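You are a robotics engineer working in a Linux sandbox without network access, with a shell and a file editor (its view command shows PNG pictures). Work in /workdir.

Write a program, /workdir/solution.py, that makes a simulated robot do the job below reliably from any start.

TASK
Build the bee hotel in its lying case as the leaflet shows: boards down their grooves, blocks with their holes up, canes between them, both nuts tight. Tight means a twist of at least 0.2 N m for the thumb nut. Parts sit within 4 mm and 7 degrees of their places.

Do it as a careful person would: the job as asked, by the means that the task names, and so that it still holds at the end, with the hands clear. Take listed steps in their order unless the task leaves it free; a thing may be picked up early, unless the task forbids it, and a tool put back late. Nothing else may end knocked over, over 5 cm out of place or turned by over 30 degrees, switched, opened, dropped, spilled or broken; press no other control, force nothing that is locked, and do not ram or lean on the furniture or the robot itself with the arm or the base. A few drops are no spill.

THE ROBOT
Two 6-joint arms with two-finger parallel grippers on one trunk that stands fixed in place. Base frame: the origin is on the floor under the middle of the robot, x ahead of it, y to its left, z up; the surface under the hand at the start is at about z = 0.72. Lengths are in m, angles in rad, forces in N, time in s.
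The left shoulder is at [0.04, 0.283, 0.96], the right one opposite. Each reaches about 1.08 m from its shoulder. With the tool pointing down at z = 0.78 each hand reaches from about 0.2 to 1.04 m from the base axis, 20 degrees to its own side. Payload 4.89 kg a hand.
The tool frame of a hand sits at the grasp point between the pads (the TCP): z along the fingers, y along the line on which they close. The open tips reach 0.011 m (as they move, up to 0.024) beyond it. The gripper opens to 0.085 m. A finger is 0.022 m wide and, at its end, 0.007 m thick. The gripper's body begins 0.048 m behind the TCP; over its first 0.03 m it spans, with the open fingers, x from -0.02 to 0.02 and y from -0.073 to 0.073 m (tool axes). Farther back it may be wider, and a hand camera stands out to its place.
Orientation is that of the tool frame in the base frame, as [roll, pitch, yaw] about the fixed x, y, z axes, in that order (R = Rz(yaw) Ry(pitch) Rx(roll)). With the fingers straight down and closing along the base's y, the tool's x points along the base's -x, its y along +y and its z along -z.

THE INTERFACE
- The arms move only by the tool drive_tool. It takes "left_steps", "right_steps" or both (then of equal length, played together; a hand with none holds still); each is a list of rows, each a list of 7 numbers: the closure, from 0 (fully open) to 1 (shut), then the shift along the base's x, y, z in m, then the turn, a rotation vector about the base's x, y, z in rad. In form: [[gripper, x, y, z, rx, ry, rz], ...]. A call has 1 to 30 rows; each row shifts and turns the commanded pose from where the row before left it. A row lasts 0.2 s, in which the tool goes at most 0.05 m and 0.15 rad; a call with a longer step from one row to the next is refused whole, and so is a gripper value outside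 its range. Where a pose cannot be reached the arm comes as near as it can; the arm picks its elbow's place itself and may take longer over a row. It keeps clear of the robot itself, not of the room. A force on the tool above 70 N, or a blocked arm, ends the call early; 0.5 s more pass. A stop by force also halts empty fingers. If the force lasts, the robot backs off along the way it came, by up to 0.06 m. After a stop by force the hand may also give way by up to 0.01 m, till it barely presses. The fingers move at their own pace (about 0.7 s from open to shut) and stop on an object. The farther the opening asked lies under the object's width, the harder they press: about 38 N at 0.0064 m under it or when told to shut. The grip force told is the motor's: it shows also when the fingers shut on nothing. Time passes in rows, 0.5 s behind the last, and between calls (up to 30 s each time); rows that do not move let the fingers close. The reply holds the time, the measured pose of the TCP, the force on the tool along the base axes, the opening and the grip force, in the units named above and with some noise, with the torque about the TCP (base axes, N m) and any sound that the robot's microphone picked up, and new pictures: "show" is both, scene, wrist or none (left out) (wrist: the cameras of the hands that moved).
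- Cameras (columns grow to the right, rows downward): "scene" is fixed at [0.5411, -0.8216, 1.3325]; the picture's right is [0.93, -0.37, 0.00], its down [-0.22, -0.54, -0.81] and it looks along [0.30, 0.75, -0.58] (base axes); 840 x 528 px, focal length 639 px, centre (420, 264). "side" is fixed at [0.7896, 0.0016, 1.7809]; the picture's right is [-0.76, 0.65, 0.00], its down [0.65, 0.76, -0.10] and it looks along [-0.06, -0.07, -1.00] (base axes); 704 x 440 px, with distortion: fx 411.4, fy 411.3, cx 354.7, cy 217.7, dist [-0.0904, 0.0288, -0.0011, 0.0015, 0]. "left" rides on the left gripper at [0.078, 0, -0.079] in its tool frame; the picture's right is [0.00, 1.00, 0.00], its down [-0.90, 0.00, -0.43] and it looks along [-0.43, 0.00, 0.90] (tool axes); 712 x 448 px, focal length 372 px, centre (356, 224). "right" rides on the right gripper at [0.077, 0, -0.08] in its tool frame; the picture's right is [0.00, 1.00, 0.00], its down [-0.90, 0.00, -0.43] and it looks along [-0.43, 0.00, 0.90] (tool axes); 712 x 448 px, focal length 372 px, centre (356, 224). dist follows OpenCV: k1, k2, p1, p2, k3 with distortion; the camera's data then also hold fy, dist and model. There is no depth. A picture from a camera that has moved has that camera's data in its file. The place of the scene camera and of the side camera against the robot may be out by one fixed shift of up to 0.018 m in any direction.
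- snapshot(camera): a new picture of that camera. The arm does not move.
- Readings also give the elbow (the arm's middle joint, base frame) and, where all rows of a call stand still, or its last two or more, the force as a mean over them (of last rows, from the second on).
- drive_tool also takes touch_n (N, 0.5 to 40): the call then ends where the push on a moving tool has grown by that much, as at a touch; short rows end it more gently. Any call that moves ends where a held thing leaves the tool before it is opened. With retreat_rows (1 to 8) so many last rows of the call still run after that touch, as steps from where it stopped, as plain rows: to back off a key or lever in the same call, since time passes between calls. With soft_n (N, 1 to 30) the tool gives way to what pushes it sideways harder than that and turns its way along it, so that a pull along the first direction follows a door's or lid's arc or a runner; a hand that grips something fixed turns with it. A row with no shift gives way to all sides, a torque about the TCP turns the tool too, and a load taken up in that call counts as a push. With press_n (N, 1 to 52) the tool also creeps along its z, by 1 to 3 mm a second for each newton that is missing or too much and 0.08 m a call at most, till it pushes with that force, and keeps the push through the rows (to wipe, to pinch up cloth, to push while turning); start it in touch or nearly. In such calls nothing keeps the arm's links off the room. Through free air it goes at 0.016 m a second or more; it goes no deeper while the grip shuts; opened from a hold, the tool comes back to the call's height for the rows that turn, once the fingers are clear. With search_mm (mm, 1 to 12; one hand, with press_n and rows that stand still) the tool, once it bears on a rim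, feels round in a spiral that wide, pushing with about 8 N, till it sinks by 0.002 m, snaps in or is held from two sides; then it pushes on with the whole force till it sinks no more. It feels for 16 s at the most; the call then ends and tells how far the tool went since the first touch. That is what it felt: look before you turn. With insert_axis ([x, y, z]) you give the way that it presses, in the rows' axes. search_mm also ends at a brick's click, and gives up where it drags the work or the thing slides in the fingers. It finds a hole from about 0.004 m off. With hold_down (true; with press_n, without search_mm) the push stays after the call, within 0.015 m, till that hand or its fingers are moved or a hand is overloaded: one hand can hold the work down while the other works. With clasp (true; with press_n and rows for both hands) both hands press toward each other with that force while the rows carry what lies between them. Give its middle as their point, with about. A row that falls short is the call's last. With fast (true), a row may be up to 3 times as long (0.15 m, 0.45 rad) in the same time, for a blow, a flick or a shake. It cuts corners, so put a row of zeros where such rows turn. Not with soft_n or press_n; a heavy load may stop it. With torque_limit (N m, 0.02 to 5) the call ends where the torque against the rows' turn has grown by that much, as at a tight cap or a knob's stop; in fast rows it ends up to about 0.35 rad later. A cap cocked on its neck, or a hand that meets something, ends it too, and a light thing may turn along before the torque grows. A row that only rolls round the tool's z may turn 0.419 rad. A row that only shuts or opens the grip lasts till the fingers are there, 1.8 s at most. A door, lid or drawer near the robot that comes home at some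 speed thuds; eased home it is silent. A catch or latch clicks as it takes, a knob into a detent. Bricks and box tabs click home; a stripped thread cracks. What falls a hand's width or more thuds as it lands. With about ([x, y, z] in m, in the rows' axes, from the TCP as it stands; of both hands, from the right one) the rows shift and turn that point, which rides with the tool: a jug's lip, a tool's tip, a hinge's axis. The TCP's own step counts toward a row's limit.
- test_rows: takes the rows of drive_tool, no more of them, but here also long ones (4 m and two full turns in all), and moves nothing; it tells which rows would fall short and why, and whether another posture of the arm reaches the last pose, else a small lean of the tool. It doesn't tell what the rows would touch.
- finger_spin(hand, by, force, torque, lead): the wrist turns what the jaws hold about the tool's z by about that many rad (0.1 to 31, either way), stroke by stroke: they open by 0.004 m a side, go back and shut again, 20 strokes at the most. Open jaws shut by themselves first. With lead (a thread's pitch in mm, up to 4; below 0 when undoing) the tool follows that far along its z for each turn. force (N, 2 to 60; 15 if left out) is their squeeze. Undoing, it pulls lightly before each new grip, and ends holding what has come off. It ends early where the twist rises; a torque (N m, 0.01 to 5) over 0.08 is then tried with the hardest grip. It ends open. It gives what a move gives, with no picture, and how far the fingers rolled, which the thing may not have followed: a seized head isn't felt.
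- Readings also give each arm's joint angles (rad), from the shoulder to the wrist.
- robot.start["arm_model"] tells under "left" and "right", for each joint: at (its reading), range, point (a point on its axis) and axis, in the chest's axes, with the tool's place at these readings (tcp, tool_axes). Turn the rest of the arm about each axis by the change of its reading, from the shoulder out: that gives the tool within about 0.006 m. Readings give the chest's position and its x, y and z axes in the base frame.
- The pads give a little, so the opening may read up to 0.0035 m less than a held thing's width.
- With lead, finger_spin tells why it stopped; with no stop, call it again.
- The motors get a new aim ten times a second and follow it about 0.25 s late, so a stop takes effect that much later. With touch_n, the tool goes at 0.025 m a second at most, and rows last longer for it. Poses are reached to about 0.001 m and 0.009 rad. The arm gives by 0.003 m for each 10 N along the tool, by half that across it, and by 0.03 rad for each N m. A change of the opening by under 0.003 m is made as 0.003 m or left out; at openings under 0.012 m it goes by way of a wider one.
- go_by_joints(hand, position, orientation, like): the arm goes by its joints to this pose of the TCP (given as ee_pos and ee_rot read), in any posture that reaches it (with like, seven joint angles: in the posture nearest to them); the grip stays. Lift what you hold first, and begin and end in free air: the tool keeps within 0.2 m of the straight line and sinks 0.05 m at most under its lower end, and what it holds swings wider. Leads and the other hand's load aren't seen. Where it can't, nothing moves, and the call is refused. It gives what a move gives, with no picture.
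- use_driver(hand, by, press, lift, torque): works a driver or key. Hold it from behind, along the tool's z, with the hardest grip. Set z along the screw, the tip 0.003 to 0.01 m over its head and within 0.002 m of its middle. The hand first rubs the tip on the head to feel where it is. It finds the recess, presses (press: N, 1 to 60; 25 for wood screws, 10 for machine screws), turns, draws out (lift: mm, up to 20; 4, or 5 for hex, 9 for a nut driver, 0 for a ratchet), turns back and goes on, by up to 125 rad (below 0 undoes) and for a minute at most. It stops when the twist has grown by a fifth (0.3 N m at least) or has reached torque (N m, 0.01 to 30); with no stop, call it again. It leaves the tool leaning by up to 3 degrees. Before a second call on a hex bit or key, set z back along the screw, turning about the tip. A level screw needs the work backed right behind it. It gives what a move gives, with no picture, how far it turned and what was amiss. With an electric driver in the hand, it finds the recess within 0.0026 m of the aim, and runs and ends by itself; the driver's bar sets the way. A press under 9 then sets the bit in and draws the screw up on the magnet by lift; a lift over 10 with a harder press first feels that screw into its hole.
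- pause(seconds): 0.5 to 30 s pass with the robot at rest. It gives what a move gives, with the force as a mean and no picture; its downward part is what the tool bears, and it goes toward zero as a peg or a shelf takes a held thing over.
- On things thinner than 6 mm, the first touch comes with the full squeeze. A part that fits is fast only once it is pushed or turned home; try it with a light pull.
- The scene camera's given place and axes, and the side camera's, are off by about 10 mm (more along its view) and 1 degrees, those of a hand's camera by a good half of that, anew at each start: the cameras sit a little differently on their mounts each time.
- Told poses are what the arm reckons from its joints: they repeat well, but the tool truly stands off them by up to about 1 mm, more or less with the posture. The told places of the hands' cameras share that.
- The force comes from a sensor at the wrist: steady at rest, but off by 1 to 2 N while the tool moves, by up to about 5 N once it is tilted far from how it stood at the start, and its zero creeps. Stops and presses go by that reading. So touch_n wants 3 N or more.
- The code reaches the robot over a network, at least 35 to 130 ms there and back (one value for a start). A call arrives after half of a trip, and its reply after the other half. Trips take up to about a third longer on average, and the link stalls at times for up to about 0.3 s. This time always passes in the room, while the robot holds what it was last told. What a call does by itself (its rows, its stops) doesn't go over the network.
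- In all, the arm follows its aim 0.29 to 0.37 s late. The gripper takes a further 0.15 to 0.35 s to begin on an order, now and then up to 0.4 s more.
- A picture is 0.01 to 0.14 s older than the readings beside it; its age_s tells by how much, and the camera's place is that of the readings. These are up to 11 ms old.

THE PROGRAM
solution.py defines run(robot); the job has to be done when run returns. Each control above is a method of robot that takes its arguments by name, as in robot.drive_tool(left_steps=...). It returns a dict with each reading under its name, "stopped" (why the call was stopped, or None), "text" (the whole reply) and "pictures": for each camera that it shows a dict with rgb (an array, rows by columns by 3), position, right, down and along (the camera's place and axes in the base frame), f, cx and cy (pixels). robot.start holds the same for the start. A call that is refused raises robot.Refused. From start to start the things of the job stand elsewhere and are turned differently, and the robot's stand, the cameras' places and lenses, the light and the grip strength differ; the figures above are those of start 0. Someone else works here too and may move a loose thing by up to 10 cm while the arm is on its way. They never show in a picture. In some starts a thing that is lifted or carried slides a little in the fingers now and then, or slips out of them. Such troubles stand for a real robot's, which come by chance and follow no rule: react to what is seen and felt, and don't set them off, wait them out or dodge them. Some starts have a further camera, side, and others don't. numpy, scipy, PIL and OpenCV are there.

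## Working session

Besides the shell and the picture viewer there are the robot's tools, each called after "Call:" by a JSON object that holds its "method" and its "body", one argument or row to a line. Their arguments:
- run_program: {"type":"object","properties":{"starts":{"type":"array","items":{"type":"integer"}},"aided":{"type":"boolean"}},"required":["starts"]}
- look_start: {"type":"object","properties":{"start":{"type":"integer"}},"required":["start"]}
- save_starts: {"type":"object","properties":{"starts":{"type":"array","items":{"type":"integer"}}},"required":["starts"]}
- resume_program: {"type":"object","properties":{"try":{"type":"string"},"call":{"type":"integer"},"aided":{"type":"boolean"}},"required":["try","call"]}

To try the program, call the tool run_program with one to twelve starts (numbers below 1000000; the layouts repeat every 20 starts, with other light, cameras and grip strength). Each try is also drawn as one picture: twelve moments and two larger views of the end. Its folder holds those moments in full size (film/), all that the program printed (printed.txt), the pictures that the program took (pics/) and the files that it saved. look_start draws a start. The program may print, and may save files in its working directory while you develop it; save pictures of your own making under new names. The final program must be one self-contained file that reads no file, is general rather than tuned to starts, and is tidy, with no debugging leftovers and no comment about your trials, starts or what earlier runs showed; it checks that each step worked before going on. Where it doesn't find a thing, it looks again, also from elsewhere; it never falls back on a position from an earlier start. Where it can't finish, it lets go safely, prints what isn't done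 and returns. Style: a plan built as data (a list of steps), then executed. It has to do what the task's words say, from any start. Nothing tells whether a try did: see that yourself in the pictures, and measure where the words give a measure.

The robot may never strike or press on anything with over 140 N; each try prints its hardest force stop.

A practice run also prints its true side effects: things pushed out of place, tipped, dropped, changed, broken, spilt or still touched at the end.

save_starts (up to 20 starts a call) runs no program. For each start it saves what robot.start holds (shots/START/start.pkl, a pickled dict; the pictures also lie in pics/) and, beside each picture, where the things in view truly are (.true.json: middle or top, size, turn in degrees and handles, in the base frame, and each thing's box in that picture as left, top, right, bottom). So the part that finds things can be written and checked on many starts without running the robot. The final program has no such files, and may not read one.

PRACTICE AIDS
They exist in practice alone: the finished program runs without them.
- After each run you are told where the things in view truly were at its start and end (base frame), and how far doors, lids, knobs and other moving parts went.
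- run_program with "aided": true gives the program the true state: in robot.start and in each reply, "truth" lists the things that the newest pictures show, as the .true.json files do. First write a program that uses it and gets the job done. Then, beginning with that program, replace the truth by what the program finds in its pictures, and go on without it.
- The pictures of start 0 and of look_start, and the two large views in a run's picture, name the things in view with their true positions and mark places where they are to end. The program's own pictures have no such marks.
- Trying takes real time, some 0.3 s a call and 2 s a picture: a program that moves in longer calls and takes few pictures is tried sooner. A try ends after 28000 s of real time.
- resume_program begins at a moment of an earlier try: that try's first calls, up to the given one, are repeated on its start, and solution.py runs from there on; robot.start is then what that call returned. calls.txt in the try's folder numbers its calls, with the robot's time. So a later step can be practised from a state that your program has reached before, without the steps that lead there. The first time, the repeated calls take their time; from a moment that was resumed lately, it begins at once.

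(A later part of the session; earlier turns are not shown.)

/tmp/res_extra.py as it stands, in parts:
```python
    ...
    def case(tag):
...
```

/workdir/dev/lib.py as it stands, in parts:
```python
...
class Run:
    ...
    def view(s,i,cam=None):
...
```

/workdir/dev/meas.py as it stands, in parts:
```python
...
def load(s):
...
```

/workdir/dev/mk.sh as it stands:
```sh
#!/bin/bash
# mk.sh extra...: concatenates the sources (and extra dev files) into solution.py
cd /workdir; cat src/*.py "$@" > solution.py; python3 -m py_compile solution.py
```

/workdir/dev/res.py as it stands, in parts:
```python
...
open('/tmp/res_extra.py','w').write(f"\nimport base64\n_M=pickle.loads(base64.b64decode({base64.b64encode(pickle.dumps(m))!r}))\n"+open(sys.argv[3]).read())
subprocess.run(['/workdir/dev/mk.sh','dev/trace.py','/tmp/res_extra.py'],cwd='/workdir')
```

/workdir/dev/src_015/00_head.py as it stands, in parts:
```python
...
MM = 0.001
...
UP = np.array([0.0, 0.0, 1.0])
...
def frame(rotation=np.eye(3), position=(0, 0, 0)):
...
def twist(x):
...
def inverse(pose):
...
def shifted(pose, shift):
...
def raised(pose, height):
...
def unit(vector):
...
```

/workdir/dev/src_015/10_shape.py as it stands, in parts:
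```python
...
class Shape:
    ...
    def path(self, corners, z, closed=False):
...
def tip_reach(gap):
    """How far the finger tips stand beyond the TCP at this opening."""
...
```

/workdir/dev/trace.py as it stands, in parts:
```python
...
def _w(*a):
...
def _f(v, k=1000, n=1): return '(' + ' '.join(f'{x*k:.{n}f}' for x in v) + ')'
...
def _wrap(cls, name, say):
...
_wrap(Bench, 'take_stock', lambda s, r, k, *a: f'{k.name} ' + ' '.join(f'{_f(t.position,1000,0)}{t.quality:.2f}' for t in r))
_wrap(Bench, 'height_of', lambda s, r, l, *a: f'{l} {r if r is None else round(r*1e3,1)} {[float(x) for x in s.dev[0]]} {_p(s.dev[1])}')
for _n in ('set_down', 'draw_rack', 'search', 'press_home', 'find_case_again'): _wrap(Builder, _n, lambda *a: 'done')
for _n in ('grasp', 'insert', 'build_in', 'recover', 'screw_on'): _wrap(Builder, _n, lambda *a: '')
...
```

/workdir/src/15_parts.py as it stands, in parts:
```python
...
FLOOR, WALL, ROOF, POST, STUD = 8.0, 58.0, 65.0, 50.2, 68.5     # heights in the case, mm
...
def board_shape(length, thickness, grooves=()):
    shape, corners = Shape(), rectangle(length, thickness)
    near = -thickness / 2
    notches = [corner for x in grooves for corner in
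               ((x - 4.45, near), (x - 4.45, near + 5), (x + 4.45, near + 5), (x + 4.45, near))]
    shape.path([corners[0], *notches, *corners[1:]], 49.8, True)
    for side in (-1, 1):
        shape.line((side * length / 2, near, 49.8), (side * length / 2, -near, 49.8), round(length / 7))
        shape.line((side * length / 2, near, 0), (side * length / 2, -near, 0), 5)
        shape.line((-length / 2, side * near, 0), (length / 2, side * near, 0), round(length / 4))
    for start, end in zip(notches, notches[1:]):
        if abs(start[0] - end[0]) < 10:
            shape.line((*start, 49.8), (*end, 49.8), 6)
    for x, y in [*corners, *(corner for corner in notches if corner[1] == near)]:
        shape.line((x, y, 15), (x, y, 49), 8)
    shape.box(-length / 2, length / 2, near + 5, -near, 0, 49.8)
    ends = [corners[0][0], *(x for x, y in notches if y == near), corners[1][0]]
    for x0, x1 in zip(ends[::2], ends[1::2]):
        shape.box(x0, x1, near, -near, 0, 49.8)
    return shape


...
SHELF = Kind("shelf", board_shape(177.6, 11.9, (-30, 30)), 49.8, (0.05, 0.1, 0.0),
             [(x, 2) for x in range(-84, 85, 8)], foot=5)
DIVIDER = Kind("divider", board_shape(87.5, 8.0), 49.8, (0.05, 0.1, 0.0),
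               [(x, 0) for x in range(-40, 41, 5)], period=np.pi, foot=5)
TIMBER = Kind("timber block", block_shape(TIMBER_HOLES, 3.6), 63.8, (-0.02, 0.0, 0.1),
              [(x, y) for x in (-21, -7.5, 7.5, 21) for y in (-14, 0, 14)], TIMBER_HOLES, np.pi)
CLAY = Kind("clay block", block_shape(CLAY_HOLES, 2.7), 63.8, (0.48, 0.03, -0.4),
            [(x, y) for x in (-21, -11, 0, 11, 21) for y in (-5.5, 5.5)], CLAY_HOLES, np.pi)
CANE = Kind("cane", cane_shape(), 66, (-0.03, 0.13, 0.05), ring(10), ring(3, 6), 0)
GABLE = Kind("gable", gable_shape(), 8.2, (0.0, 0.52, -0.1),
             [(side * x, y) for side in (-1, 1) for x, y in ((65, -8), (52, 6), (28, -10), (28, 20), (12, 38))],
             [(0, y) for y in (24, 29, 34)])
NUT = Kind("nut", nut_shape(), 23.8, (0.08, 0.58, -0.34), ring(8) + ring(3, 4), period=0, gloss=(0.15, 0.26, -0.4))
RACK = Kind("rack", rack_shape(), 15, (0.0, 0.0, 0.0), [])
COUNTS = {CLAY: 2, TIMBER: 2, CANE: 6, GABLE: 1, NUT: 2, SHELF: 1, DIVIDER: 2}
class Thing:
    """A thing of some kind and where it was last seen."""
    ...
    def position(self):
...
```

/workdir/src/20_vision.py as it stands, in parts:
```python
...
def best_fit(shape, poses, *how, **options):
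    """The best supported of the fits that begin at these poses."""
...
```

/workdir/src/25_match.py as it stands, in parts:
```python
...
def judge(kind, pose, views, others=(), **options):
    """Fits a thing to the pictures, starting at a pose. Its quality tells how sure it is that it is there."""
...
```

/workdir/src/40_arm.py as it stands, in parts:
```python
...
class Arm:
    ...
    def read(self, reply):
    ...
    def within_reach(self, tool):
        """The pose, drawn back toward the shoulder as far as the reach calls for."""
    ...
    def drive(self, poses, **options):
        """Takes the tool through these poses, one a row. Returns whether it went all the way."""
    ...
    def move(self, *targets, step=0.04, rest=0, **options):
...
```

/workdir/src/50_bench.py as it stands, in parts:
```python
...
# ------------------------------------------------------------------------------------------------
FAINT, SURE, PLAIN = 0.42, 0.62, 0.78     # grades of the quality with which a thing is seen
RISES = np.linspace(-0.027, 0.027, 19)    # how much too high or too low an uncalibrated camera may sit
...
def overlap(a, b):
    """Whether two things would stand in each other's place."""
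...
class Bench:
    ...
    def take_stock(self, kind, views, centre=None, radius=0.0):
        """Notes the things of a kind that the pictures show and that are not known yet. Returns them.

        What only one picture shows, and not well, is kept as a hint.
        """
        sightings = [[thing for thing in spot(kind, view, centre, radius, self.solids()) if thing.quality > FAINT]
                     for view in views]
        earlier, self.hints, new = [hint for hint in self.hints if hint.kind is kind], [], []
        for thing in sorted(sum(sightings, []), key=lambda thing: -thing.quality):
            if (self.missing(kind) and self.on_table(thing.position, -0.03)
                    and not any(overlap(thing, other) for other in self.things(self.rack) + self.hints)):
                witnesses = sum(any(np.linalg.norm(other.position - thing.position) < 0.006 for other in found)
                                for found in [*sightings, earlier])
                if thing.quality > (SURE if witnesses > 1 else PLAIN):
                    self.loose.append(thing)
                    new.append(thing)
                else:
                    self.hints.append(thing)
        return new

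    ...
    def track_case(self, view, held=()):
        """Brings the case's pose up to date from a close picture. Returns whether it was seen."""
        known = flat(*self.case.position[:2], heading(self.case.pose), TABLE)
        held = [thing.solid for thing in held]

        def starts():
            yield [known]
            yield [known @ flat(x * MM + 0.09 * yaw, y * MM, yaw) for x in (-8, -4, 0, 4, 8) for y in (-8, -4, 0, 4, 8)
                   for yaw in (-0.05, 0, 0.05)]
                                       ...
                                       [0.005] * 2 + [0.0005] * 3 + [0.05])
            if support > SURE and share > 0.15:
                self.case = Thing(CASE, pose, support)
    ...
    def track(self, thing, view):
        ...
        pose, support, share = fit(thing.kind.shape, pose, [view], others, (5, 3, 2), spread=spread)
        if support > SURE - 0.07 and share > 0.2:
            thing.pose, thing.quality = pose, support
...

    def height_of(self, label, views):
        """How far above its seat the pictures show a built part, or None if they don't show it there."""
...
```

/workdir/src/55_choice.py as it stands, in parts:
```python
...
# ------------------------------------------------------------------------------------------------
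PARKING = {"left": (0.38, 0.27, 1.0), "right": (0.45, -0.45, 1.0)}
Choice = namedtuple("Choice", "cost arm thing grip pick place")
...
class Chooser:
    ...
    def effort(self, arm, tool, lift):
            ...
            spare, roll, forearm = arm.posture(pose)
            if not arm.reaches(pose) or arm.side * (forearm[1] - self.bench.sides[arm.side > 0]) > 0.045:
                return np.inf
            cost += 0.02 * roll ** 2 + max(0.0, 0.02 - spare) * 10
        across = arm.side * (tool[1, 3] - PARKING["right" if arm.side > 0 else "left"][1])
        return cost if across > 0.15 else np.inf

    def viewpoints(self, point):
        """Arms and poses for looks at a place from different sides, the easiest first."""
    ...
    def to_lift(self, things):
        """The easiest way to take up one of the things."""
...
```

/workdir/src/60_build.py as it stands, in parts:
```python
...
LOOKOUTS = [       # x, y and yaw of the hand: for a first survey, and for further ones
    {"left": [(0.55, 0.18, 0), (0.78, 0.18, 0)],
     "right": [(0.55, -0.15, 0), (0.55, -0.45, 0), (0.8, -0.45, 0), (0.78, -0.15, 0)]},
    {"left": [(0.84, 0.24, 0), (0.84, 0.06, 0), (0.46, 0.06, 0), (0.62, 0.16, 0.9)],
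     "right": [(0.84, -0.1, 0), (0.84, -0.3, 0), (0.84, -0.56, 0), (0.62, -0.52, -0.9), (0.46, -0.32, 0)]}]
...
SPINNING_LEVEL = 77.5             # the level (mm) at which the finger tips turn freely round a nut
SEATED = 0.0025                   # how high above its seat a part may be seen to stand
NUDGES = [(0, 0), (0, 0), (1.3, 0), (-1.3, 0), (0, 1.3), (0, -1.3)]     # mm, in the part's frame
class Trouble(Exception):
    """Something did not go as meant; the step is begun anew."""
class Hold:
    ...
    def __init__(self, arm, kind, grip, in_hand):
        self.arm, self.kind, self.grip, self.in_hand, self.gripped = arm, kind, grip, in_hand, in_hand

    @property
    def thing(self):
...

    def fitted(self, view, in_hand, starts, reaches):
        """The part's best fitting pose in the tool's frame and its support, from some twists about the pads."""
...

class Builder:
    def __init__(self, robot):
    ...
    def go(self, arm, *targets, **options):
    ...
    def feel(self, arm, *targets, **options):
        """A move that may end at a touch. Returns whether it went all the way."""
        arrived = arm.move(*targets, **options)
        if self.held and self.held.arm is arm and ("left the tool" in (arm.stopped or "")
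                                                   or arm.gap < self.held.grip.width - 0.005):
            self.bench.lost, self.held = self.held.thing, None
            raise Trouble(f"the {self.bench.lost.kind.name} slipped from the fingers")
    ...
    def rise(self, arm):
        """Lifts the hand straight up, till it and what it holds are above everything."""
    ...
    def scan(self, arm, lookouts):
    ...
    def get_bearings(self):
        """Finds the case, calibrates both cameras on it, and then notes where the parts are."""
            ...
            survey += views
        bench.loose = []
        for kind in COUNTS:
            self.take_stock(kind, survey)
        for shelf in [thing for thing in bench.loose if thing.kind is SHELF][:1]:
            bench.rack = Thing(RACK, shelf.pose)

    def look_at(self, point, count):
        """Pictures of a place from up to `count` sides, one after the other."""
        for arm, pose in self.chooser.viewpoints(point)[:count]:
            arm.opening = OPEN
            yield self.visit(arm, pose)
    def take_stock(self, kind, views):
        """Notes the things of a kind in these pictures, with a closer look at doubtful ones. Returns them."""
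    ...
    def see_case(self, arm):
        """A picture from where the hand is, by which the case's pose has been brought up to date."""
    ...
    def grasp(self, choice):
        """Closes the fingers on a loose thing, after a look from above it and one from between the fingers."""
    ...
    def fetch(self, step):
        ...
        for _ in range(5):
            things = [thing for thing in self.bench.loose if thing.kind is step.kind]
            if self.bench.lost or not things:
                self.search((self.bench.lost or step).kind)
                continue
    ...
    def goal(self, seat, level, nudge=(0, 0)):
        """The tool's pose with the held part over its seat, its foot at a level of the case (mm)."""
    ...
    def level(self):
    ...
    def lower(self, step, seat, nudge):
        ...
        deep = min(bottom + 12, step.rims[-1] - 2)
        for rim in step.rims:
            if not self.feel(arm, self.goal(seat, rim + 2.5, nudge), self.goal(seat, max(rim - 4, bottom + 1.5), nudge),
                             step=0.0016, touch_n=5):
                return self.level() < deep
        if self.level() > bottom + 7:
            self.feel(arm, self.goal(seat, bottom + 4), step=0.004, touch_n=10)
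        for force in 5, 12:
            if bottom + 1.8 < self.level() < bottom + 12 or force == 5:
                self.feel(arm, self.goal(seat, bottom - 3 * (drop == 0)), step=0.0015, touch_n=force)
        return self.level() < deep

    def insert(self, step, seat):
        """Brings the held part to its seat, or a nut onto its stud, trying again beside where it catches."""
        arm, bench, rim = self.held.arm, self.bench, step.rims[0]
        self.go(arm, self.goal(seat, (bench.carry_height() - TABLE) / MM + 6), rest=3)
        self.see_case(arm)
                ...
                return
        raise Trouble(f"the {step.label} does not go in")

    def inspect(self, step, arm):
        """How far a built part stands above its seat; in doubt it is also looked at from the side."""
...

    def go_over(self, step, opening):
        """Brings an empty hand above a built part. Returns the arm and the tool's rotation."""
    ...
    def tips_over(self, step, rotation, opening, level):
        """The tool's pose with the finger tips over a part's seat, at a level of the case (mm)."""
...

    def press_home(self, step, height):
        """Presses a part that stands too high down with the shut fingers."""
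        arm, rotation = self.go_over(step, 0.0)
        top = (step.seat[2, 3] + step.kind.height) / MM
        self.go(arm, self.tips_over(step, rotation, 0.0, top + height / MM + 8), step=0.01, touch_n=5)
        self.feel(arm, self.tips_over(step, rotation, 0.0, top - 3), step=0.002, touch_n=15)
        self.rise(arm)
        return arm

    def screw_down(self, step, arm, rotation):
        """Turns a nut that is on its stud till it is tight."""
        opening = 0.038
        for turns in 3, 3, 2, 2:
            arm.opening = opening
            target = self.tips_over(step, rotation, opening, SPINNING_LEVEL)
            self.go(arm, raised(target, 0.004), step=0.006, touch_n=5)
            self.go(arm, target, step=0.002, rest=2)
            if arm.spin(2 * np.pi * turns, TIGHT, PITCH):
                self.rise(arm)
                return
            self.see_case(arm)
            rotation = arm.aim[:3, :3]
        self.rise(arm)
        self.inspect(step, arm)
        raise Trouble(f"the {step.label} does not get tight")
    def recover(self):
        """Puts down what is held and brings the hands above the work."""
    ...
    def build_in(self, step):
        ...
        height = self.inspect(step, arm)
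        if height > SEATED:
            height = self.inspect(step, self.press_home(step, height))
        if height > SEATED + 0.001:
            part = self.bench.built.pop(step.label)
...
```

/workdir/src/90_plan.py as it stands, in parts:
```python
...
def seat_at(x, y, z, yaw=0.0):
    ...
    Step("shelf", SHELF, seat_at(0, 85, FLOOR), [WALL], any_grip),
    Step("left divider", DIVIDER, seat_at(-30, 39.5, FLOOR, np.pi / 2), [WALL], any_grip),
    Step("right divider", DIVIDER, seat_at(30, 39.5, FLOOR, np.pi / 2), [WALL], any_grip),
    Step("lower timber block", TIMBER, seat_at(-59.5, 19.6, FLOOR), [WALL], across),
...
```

View /workdir/view/a.png

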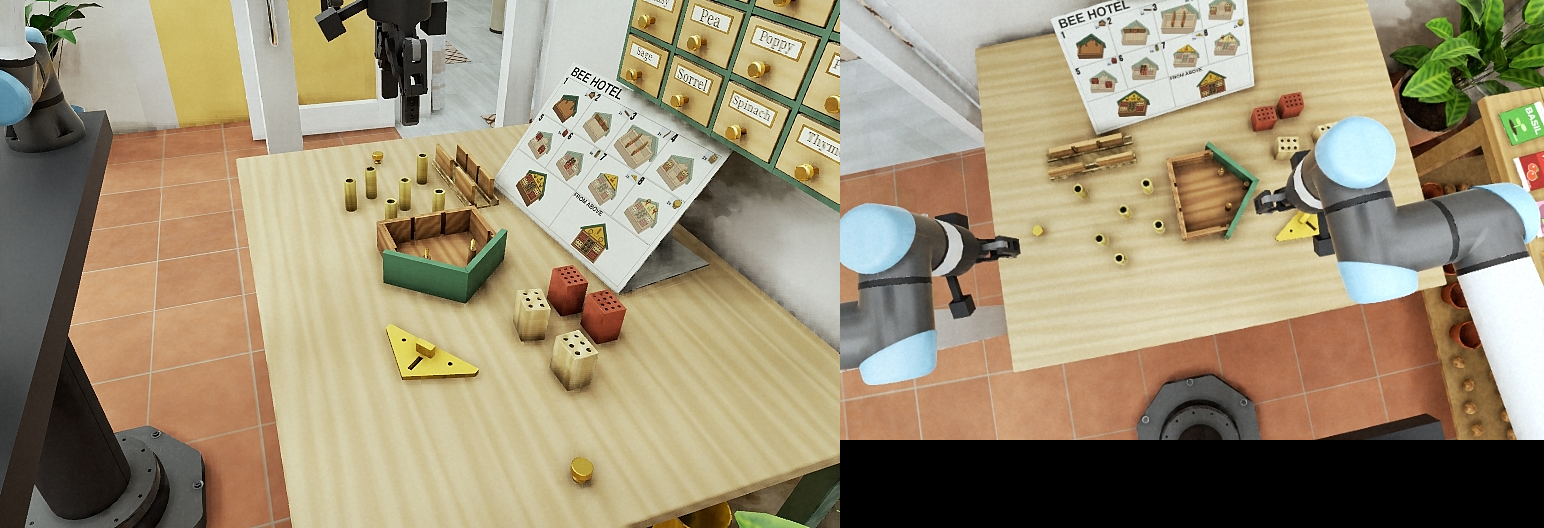

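```bash
cd /workdir
cat > dev/ed.py <<'EOF'
def sub(p,a,b):
    p='/workdir/'+p; s=open(p).read(); assert s.count(a)==1,(p,a,s.count(a)); open(p,'w').write(s.replace(a,b))
def between(p,a,b,new):
    p='/workdir/'+p; s=open(p).read(); i=s.index(a); j=s.index(b,i) if b else len(s); open(p,'w').write(s[:i]+new+s[j:])
EOF
cd dev && python - <<'EOF'
from ed import *
sub('src/15_parts.py','-near, 0), 5)','-near, 0), 10)')
between('src/50_bench.py','                witnesses = sum(','                    self.loose.append','''                witnesses = sum(any(np.linalg.norm(other.position - thing.position) < 0.006
                                    and (other.quality > SURE or other in earlier) for other in found)
                                for found in [*sightings, earlier])
                if thing.quality > (SURE if witnesses > 1 or len(kind.holes) else PLAIN):
''')
sub('src/50_bench.py','FAINT, SURE, PLAIN = 0.42, 0.62, 0.78 ','FAINT, SURE, PLAIN = 0.42, 0.55, 0.78 ')
sub('src/50_bench.py','if support > SURE and share > 0.15:','if support > SURE + 0.07 and share > 0.15:')
sub('src/50_bench.py','if support > SURE - 0.07 and share > 0.2:','if support > SURE and share > 0.2:')
sub('src/50_bench.py','What only one picture shows, and not well, is kept as a hint.','A thing without holes to tell it by, that only one picture shows and not plainly, is kept as a hint.')
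between('src/50_bench.py','    def height_of(',None,'''    def height_of(self, label, view):
        """How far above its seat a picture seems to show a built part; infinite if it doesn't show it there."""
        part = self.built[label]
        seat = self.case.pose @ part.pose
        others = [(other.kind.shape, self.case.pose @ other.pose) for other in self.built.values() if other is not part]
        slack = {NUT: 1e-5, CANE: 0.0006}.get(part.kind, 0.0003)
        found = [judge(part.kind, raised(seat, height * MM), [view], [self.case.solid, *others],
                       reaches=(3, 2, 1.5), vary=freely, spread=[slack, slack, 0.003, 1e-5, 1e-5, 30 * slack])
                 for height in (0, 3, 6, 10, 14, 19, 25, 32, 40, 50)]
        best = max(found, key=lambda thing: thing.quality)
        self.dev = [round(thing.quality, 2) for thing in found], (inverse(seat) @ best.pose)
        return (inverse(seat) @ best.pose)[2, 3] if best.quality > 0.3 else np.inf


''')
sub('src/55_choice.py','"left": (0.38, 0.27, 1.0)','"left": (0.4, 0.2, 1.0)')
sub('src/55_choice.py','self.bench.sides[arm.side > 0]) > 0.045:','self.bench.sides[arm.side > 0]) > 0:')
between('src/55_choice.py','        across = arm.side','    def viewpoints','''        way, other = (tool[:3, 3] - arm.root)[:2], (PARKING["right" if arm.side > 0 else "left"] - arm.root)[:2]
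        return cost if np.linalg.norm(other - way * np.clip(other @ way / (way @ way), 0, 1)) > 0.21 else np.inf

''')
sub('src/90_plan.py','seat_at(-30, 39.5, FLOOR','seat_at(-30, 39.8, FLOOR'); sub('src/90_plan.py','seat_at(30, 39.5, FLOOR','seat_at(30, 39.8, FLOOR')
between('src/60_build.py','    def fitted(','class Builder:','''    def fitted(self, view, in_hand, starts, reaches, slack=0.003):
        """The part's best fitting pose in the tool's frame and its support, from some twists about the pads."""
        pads = view.tool @ frame(position=(0, 0, tip_reach(self.grip.width) - 0.004))
        spread = np.array([slack, 0.001, slack, 1e-5, 0.03, 1e-5])
        if not self.kind.period:          # of a round part one picture doesn't tell that much
            spread[[0, 3, 4]] = (1e-5, 0.01, 0.02) if self.kind is CANE else 1e-5

        def vary(pose, x):
            return pads @ twist(x) @ inverse(pads) @ pose

        poses = [vary(view.tool @ in_hand, np.array(x, float)) for x in starts]
        pose, support, _ = best_fit(self.kind.shape, poses, [view], (), reaches, vary, spread)
        return inverse(view.tool) @ pose, support

    def measure(self, view):
        """Brings `in_hand` up to date: the part may have slid between the pads, or swung where it caught."""
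        still = [np.zeros(6)]
        pose, support = self.fitted(view, self.in_hand, still, (4, 3, 2))
        if self.caught and self.kind.period:
            swings = [(0, 0, 0, 0, swing, 0) for swing in np.linspace(-0.24, 0.24, 17)]
            pose, support = self.fitted(view, self.in_hand, swings, (3, 2, 2), 0.0002)
        swings = (0, -0.07, 0.07, -0.2, 0.2) if self.kind.period else (0, -0.06, 0.06) if self.kind is CANE else (0,)
        slides = [(0, 0, z * MM, 0, swing, 0) for z in (0, 3, 6, 9, 13) for swing in swings]
        slid, slid_support = self.fitted(view, self.fitted(view, self.gripped, slides, (6, 4, 2.5))[0], still, (3, 2, 2))
        self.dev = f"H0 {support:.2f} H1 {slid_support:.2f}"
        risen = (slid @ self.grip.hold)[2, 3] < (self.gripped @ self.grip.hold)[2, 3] - 0.0025
        if slid_support > support + (0.07 if self.kind is CANE or self.caught else 0.03) and not risen:
            pose, support = slid, slid_support
        if support > 0.5:
            self.in_hand = pose
        self.caught = False
        return support


''')
sub('src/60_build.py','''kind, grip, in_hand, in_hand
''','''kind, grip, in_hand, in_hand
        self.caught = False
''')
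sub('src/60_build.py','''        arrived = arm.move(*targets, **options)
''','''        arrived = arm.move(*targets, **options)
        if "leant on" in arm.text:
            self.bench.sides[arm is self.left] -= 0.02 * arm.side
''')
between('src/60_build.py','        for rim in step.rims:','    def insert(','''        for rim in step.rims:
            bearing = arm.force[2]
            if (not self.feel(arm, self.goal(seat, rim + 2.5, nudge), self.goal(seat, max(rim - 4, bottom + 1.5), nudge),
                              step=0.0016, touch_n=5) or arm.force[2] > bearing + 4):
                return self.level() < deep
        if self.level() > bottom + 7:
            self.feel(arm, self.goal(seat, bottom + 4), step=0.004, touch_n=10)
        for force in 5, 12:
            if self.level() < bottom + 12:
                self.feel(arm, self.goal(seat, bottom - 3 * (drop == 0)), step=0.0015, touch_n=force)
            if self.level() < bottom + 1.8:
                break
        return self.level() < deep

''')
sub('src/60_build.py','''                return
        raise Trouble(f"the {step.label} does not go in")''','''                return
            self.held.caught = True
        raise Trouble(f"the {step.label} does not go in")''')
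between('src/60_build.py','    def inspect(','    def go_over(','')
between('src/60_build.py','    def press_home(','    def screw_down(','''    def press_home(self, step, height):
        """Presses on a built part with the shut fingers. Returns how far above its seat it is felt to stand."""
        arm, rotation = self.go_over(step, 0.0)
        top = (step.seat[2, 3] + step.kind.height) / MM
        self.feel(arm, self.tips_over(step, rotation, 0.0, top + min(height / MM, 20) + 8), step=0.005, touch_n=5)
        for force in 5, 15:
            self.feel(arm, self.tips_over(step, rotation, 0.0, top - 5), step=0.002, touch_n=force)
        height = arm.pose[2, 3] - self.tips_over(step, rotation, 0.0, top)[2, 3]
        self.rise(arm)
        return height

    def inspect(self, step, arm):
        """How far a built part stands above its seat, by sight or in doubt by touch. A missing one is struck off."""
        bench = self.bench
        self.go(arm, rest=2)
        height = bench.height_of(step.label, self.see_case(arm))
        if height > SEATED:
            height = self.press_home(step, height)
        if height < -0.0035:
            bench.lost = Thing(step.kind, bench.case.pose @ bench.built.pop(step.label).pose)
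            raise Trouble(f"the {step.label} is not in its place")
        return height

''')
sub('src/60_build.py','''        if height > SEATED:
            height = self.inspect(step, self.press_home(step, height))
        if height > SEATED + 0.001:''','''        if height > SEATED:''')
sub('src/60_build.py','SEATED = 0.0025 ','SEATED = 0.003  ')
sub('src/60_build.py','''            things = [thing for thing in self.bench.loose if thing.kind is step.kind]
''','''            things = [thing for thing in self.bench.loose if thing.kind is step.kind]
            things = [thing for thing in things if overlap(thing, self.bench.case)] or things
''')
between('src/60_build.py','        bench.loose = []\n','    def look_at(','''        bench.loose = []
        for arm in None, self.right, self.left:
            if any(map(bench.missing, COUNTS)):
                views = self.scan(arm, LOOKOUTS[1]) if arm else survey
                for kind in filter(bench.missing, COUNTS):
                    self.take_stock(kind, views)
        for shelf in [thing for thing in bench.loose if thing.kind is SHELF][:1]:
            bench.rack = Thing(RACK, shelf.pose)

''')
sub('dev/trace.py',"{r if r is None else round(r*1e3,1)}","{r*1e3:.1f}")
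sub('dev/trace.py',"'search', 'press_home', 'find_case_again'): _wrap(Builder, _n, lambda *a: 'done')","'search', 'press_home', 'find_case_again'): _wrap(Builder, _n, lambda s, r, *a: f'done {r}')")
EOF
cd ..; cat dev/t2.py; grep -h -o "sides ([^)]*)" runs/015_start2*/log.txt runs/016_start2*/log.txt | tr -d 'sides()' | tr '\n' ','
```

```text
from lib import *
import sys
class R: pass
def world(s):
    r=R(); r.start=start(s); r.start.setdefault('stopped',None); B=Builder(r); tr=[tthing(t) for t in truth(s)]; b=B.bench
    b.case=[t for t in tr if t.kind is CASE][0]; b.loose=[t for t in tr if t.kind is not CASE]; b.sides=[-.62,.4]
    b.rack=Thing(RACK,[t for t in tr if t.kind is SHELF][0].pose); return B
if __name__=='__main__':
  for s in (map(int,sys.argv[1:]) if sys.argv[1:] else range(20)):
    B=world(s); b=B.bench; C=B.chooser; out=[]; t0=time.time()
    for step in PLAN:
        for k in range(3):
            th=[t for t in b.loose if t.kind is step.kind]
            if not th: break
            c=C.to_seat(step,th)
            if c.arm:
                b.loose.remove(c.thing); b.built[step.label]=Thing(step.kind,c.place)
                if c.grip.lean: out.append(f'{step.kind.name[:4]}:{c.arm.name[0]}{np.degrees(c.grip.lean):.0f}')
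                break
            c=C.to_lift(th)
            if c.arm:
                b.loose.remove(c.thing); p=C.free_place(c.arm,step.kind,c.grip,step); out.append(f'{step.kind.name[:4]}:RELAY{c.arm.name[0]}{np.degrees(c.grip.lean):.0f}'+(str(p[:2,3].round(2)) if p is not None else 'NONE'))
                if p is not None: b.loose.append(Thing(step.kind,p))
            else:
                h=C.to_lift([x for x in b.in_rack() if x.kind is not step.kind]); m=C.rack_motion(step,h) if h.arm else None
                if m is None: out.append(f'{step.label} STUCK {h.arm}'); break
                mid=apply(b.rack.pose,(0,-.024,0)); out.append(f'DRAG{np.linalg.norm(apply(m,mid)-mid)*1e3:.0f}/{np.degrees(heading(m)):.0f}')
                for t in [b.rack,*b.in_rack()]: t.pose=m@t.pose
    print(s,' '.join(out),f'{time.time()-t0:.0f}s',flush=True)
 -645.0 425.0, -640.0 425.0, -640.0 425.0, -640.0 425.0, -690.0 375.0, -595.0 475.0, -595.0 475.0, -645.0 425.0, -595.0 475.0, -690.0 375.0, -595.0 475.0, -620.0 475.0, -645.0 425.0, -645.0 425.0, -695.0 375.0, -645.0 425.0, -595.0 475.0, -695.0 375.0, -595.0 475.0, -690.0 375.0, -640.0 425.0, -640.0 425.0, -640.0 425.0, -645.0 425.0,
```

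```bash
cd /workdir && python - <<'EOF'
import sys; sys.path.insert(0,'dev')
from lib import *
W={}
for r,ss in (('015',range(200,212)),('016',range(212,220))):
    for s in ss:
        m=Run(f'{r}_start{s}').meta[22]; W[s%20]=dict(sides=m['sides'],nut=[t[1] for t in m['loose'] if t[0]=='nut' and t[1][1,3]<0][:1])
print([len(w['nut']) for w in W.values()]); pickle.dump(W,open('dev/worlds.pkl','wb'))
EOF
sed -i "s/b.sides=\[-.62,.4\]/W=pickle.load(open('\/workdir\/dev\/worlds.pkl','rb'))[s]; b.sides=list(W['sides']); b.loose+=[Thing(NUT,p) for p in W['nut']]/" dev/t2.py; cd dev; (python t2.py 0 1 2 3 4 5 6 7 8 9 > /tmp/o1 &  python t2.py 10 11 12 13 14 15 16 17 18 19 > /tmp/o2; wait); cat /tmp/o1 /tmp/o2
```

```text
[1, 1, 1, 1, 1, 1, 1, 1, 1, 1, 1, 1, 1, 1, 1, 1, 1, 1, 1, 1]
0 shel:l10 clay:RELAYr16[ 0.56 -0.06] nut:RELAYl8[0.59 0.03] 5s
1 DRAG12/21 shel:l15 divi:l20 nut:RELAYl8[0.59 0.03] 8s
2  5s
3 nut:RELAYl8[0.59 0.06] 6s
4 shel:l5 divi:l5 nut:RELAYl8[0.59 0.03] 5s
5  4s
6  4s
7 shel:l5 nut:RELAYl0[0.59 0.03] 4s
8 clay:RELAYr8[ 0.56 -0.03] nut:RELAYr8[ 0.59 -0.03] 5s
9 nut:RELAYl8[0.59 0.03] 5s
10 nut:RELAYl8[0.53 0.03] 5s
11  4s
12 nut:RELAYr8[0.59 0.06] nut:RELAYl16[0.59 0.06] 5s
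13 DRAG0/14 shel:l10 divi:l10 clay:RELAYr8[ 0.59 -0.03] cane:RELAYl0[0.59 0.03] nut:RELAYl8[0.59 0.03] 8s
14 shel:RELAYl10[ 0.5 -0. ] divi:l5 nut:RELAYr8[ 0.59 -0.03] nut:RELAYl8[0.59 0.03] 6s
15  4s
16  5s
17 shel:l15 nut:RELAYl8[0.59 0.03] 4s
18  4s
19 nut:RELAYl8[0.59 0.03] 5s
```

```bash
cd /workdir && dev/lg 016 216 70 80 210; dev/lg 016 216 178 188 210; dev/lg 016 213 239 243 210; grep -h "slipped" runs/01*/log.txt | wc -l; python -c "
import json; d=json.load(open('/workdir/shots/14/pics/000_side.true.json')); print(d if not isinstance(d,(list,)) else d[1])" | cut -c1-700
```

```text
[70 159.2] l n8 (893.6 293.5 776.3) e (-1.3 0.1 -0.5) (0 2 -8) F (-0.1 0.5 0.7) Mz 0.01 g24.5/0 
[71 159.2] track divider True q0.82 (894.6 287.2 725.0)(-0 -0 -1648)
[72 161.0] l n1 (893.6 293.5 776.3) e (-1.1 0.4 -0.3) (0 2 -8) F (0.0 0.4 0.7) Mz 0.01 g8.2/25 
[73 162.7] l n4 (893.7 293.4 807.0) e (-1.0 0.3 0.4) (-0 -1 -8) F (-0.5 0.5 0.3) Mz -0.01 g0.0/18 part (-342.3 162.4 35.6)(1 0 41) @4 the held thing left the tool
[73 162.7] TROUBLE fetch the divider slipped from the fingers
[74 164.0] l n1 (893.8 293.4 807.0) e (0.1 0.0 0.0) (0 0 0) F (-0.7 0.8 0.4) Mz 0.00 g6.1/0 
[75 165.4] l n3 (893.4 293.5 830.3) e (-0.3 0.1 0.1) (-0 -0 0) F (-0.7 0.0 0.9) Mz 0.00 g6.1/0 
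[76 169.1] l n15 (923.3 287.7 899.3) e (0.1 0.5 -0.7) (-2 -2 4) F (-0.3 0.7 0.3) Mz 0.01 g85.3/0 
[77 169.1] take_stock divider 
[78 174.4] l n18 (881.0 314.6 900.1) e (0.3 0.1 0.1) (2 -1 -1) F (-0.1 0.3 0.5) Mz 0.01 g85.3/0 
[79 174.4] take_stock divider (894 286 725)0.91
[79 174.4] search done
[80 177.8] l n7 (892.6 291.5 851.7) e (-2.0 -0.3 -0.2) (2 1 3) F (-0.1 0.4 0.3) Mz 0.01 g37.7/0 
[178 327.9] r n8 (878.0 -246.6 793.0) e (-1.1 1.7 0.3) (-2 0 1) F (-0.1 0.2 -0.2) Mz 0.03 g64.9/0 
[179 327.9] track clay block True q0.85 (879.2 -248.1 720.0)(-0 -0 -3083)
[180 329.5] r n1 (878.1 -246.6 793.1) e (-0.6 1.0 0.2) (-2 0 1) F (0.7 0.3 -0.2) Mz 0.03 g49.6/24 
[181 331.2] r n4 (878.3 -246.4 823.1) e (-0.4 1.2 0.2) (-2 0 1) F (-0.1 0.3 -0.6) Mz 0.01 g39.4/0 part (190.4 214.3 30.3)(-0 -0 -1388) @4 the held thing left the tool
[181 331.2] TROUBLE fetch the clay block slipped from the fingers
[182 332.6] r n1 (878.3 -246.5 823.0) e (0.0 -0.1 -0.1) (0 0 0) F (-0.1 0.6 -0.6) Mz 0.01 g45.6/0 
[183 333.7] r n2 (877.8 -246.6 832.6) e (-0.5 -0.2 -0.8) (-0 0 0) F (0.2 0.1 -0.7) Mz 0.00 g45.6/0 
[184 337.5] r n15 (908.1 -248.1 900.2) e (-0.3 -0.2 0.2) (2 -4 2) F (-0.5 0.1 -0.4) Mz 0.02 g85.3/0 
[185 337.5] take_stock clay block (878 -246 720)0.94
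[185 337.5] search done
[186 342.0] r n15 (878.3 -245.7 876.6) e (0.1 -0.2 0.6) (3 4 -1) F (-0.3 0.5 0.1) Mz 0.03 g79.2/0 
[187 342.0] track clay block True q0.93 (877.2 -246.3 720.0)(0 0 51)
[188 344.0] r n5 (878.5 -245.6 820.6) e (1.3 0.7 -0.1) (-2 -2 5) F (-0.7 0.1 -0.4) Mz 0.05 g65.3/0 
[239 419.7] l n1 (762.4 236.0 800.2) e (0.1 -0.1 0.1) (4 2 -2) F (0.1 -0.3 0.6) Mz 0.01 g24.8/39 
[240 421.2] l n4 (762.9 236.4 830.1) e (0.6 0.3 0.0) (4 2 -2) F (-0.5 -0.4 -0.5) Mz -0.01 g24.8/39 part (-352.4 81.0 30.2)(3 3 1392) 
[241 422.3] l n2 (762.5 236.5 882.6) e (0.2 0.4 -0.7) (3 4 -2) F (0.0 -0.3 -0.2) Mz -0.02 g24.8/39 part (-352.6 80.5 82.7)(2 4 1392) 
[241 422.3] fetch ==== first cane: left lean 0
[242 423.8] l n12 (766.1 90.5 885.5) e (-4.9 200.2 -3.6) (6 -6 654) F (-0.5 0.5 -0.2) Mz 0.01 g13.5/0 part (-209.7 52.6 85.6)(8 4 916) heard: thud / @4 the held thing left the tool
[242 423.8] TROUBLE insert the cane slipped from the fingers
[243 425.4] l n4 (792.4 76.7 899.7) e (-0.2 -0.1 -0.3) (3 2 0) F (-0.4 0.0 0.4) Mz 0.01 g85.1/0 
5
{'time_s': 0.0, 'things': [{'name': 'hotel case', 'centre': [0.768, -0.175, 0.754], 'size': [0.231, 0.202, 0.068], 'yaw': -179.0, 'tilt': 0, 'foot_top_z': [0.72, 0.788], 'box': [326, 142, 419, 241]}, {'name': 'grooved shelf', 'centre': [0.939, 0.109, 0.75], 'size': [0.178, 0.012, 0.05], 'yaw': -88.0, 'tilt': 0, 'foot_top_z': [0.725, 0.775], 'box': [209, 133, 285, 158]}, {'name': 'divider', 'centre': [0.889, 0.167, 0.75], 'size': [0.088, 0.008, 0.05], 'yaw': -88.0, 'tilt': 0, 'foot_top_z': [0.725, 0.775], 'box': [206, 162, 247, 177]}, {'name': 'divider', 'centre': [0.892, 0.047, 0.75], 'size': [0.088, 0.008, 0.05], 'yaw': -88.0, 'tilt': 0, 'foot_top_z': [0.725, 0.775], 'box': [256, 151, 294, 
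```

```bash
cd /workdir && for f in $(grep -l "left the tool" runs/0*/log.txt); do echo $f; grep -B2 "left the tool" $f | sed -E 's/ e \(.*F \([^)]*\)//; s/stopped in row/@/; s/; the commanded.*//; s/ +/ /g' | cut -c1-170; done
```

```text
runs/011_start33/log.txt
[ 229 396.1] feel_out hand (-0.2 0.0 -0.3)(0 2 -0) case q0.84 (760.9 -126.3 720.0)(-0 -0 -1339) part (266.2 -31.3 -0.0)(-0 1 -287) cpu 0.0
[ 230 397.8] r n4 (791.5 -392.0 822.4) Mz -0.03 g49.6/23 part (265.6 -31.2 30.0)(0 1 -288) 
[ 231 399.1] r n2 (791.5 -392.1 875.8) Mz -0.02 g39.6/0 part (265.7 -31.2 83.4)(0 1 -288) @ 2 (right hand): the held thing left the tool
[ 231 399.1] TROUBLE fetch the right hand did not get there (@ 2 (right hand): the held thing left the tool
runs/011_start6/log.txt
[ 613 964.3] look left
[ 613 964.3] feel_out hand (0.4 0.0 0.2)(0 -3 0) case q0.94 (706.5 -29.9 719.9)(0 -0 -1677) part (-350.0 17.6 0.0)(-5 -3 1750) cpu 0.0
[ 614 966.1] l n4 (762.0 316.4 789.3) Mz 0.01 g14.1/0 part (-350.0 18.0 29.8)(-3 -3 1749) @ 4 (left hand): the held thing left the tool
[ 614 966.1] TROUBLE fetch the left hand did not get there (@ 4 (left hand): the held thing left the tool
runs/015_start200/log.txt
[ 601 1084.0] track nut True q0.88 (588.6 -30.6 720.0)(0 0 524) cpu 0.1
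[ 602 1086.1] r n1 (588.7 -30.2 758.8) Mz -0.01 g25.2/22 
[ 603 1087.5] r n4 (588.4 -30.4 789.9) Mz -0.04 g16.5/0 part (-40.8 -136.9 31.1)(0 -5 2220) @ 4 (right hand): the held thing left the tool
runs/016_start213/log.txt
[ 241 422.3] l n2 (762.5 236.5 882.6) Mz -0.02 g24.8/39 part (-352.6 80.5 82.7)(2 4 1392) 
[ 241 422.3] fetch ==== first cane: left lean 0 cpu 0.9
[ 242 423.8] l n12 (766.1 90.5 885.5) Mz 0.01 g13.5/0 part (-209.7 52.6 85.6)(8 4 916) heard: thud / @ 4 (left hand): the held thing left the tool
runs/016_start216/log.txt
[ 71 159.2] track divider True q0.82 (894.6 287.2 725.0)(-0 -0 -1648) cpu 0.1
[ 72 161.0] l n1 (893.6 293.5 776.3) Mz 0.01 g8.2/25 
[ 73 162.7] l n4 (893.7 293.4 807.0) Mz -0.01 g0.0/18 part (-342.3 162.4 35.6)(1 0 41) @ 4 (left hand): the held thing left the tool
--
[ 179 327.9] track clay block True q0.85 (879.2 -248.1 720.0)(-0 -0 -3083) cpu 0.2
[ 180 329.5] r n1 (878.1 -246.6 793.1) Mz 0.03 g49.6/24 
[ 181 331.2] r n4 (878.3 -246.4 823.1) Mz 0.01 g39.4/0 part (190.4 214.3 30.3)(-0 -0 -1388) @ 4 (right hand): the held thing left the tool
```

```bash
cd /workdir && cat > dev/x5.py <<'EOF'

def _run(robot):
    B=Builder(robot); B.get_bearings(); b=B.bench; rng=np.random.default_rng(int(abs(b.case.position[0])*1e5)); drops=[]
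    order=[t for k in (DIVIDER,SHELF,NUT,TIMBER,CLAY,CANE,GABLE) for t in b.loose if t.kind is k][:]
    for t in order:
        if t not in b.loose or (t.kind is CANE and rng.random()<.35): continue
        try:
            B.recover(); c=B.chooser.to_lift([t])
            if c.arm is None: continue
            B.grasp(c); arm=c.arm; h=rng.choice([.045,.06,.083,.083]); side=rng.random()<.4 and h>.08
            B.go(arm,arm.within_reach(raised(arm.aim,h)),step=.015)
            th=B.held.thing; B.held=None; arm.opening=c.grip.width+.008
            d=unit((b.case.position-th.position)*[1,1,0])*.02 if side else .004*UP
            arm.drive([arm.within_reach(shifted(arm.aim,d*k)) for k in range(1,5)])
            B.rise(arm); n0=len(_PICS)
            for v in B.look_at(th.position,3): pass
            tr=sorted((x for x in _S['truth'] if t.kind.name.split()[0] in x['name']),key=lambda x:np.linalg.norm(np.array(x['centre'][:2])-th.position[:2]))
            x=tr[0] if tr else None
            _w('DROP',t.kind.name,h,side,x and (_f(np.array(x['centre'][:2])-th.position[:2],1000,0),x['centre'][2],'tilt',x['tilt'],x['foot_top_z']))
            drops.append(dict(kind=t.kind.name,pose=th.pose,pics=list(range(n0,len(_PICS))),truth=_S['truth'])); pickle.dump(drops,open('drops.pkl','wb'))
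        except Trouble as e: _w('skip',e); b.lost=None
EOF
dev/mk.sh dev/trace.py dev/x5.py
```

```text
(no output)
```

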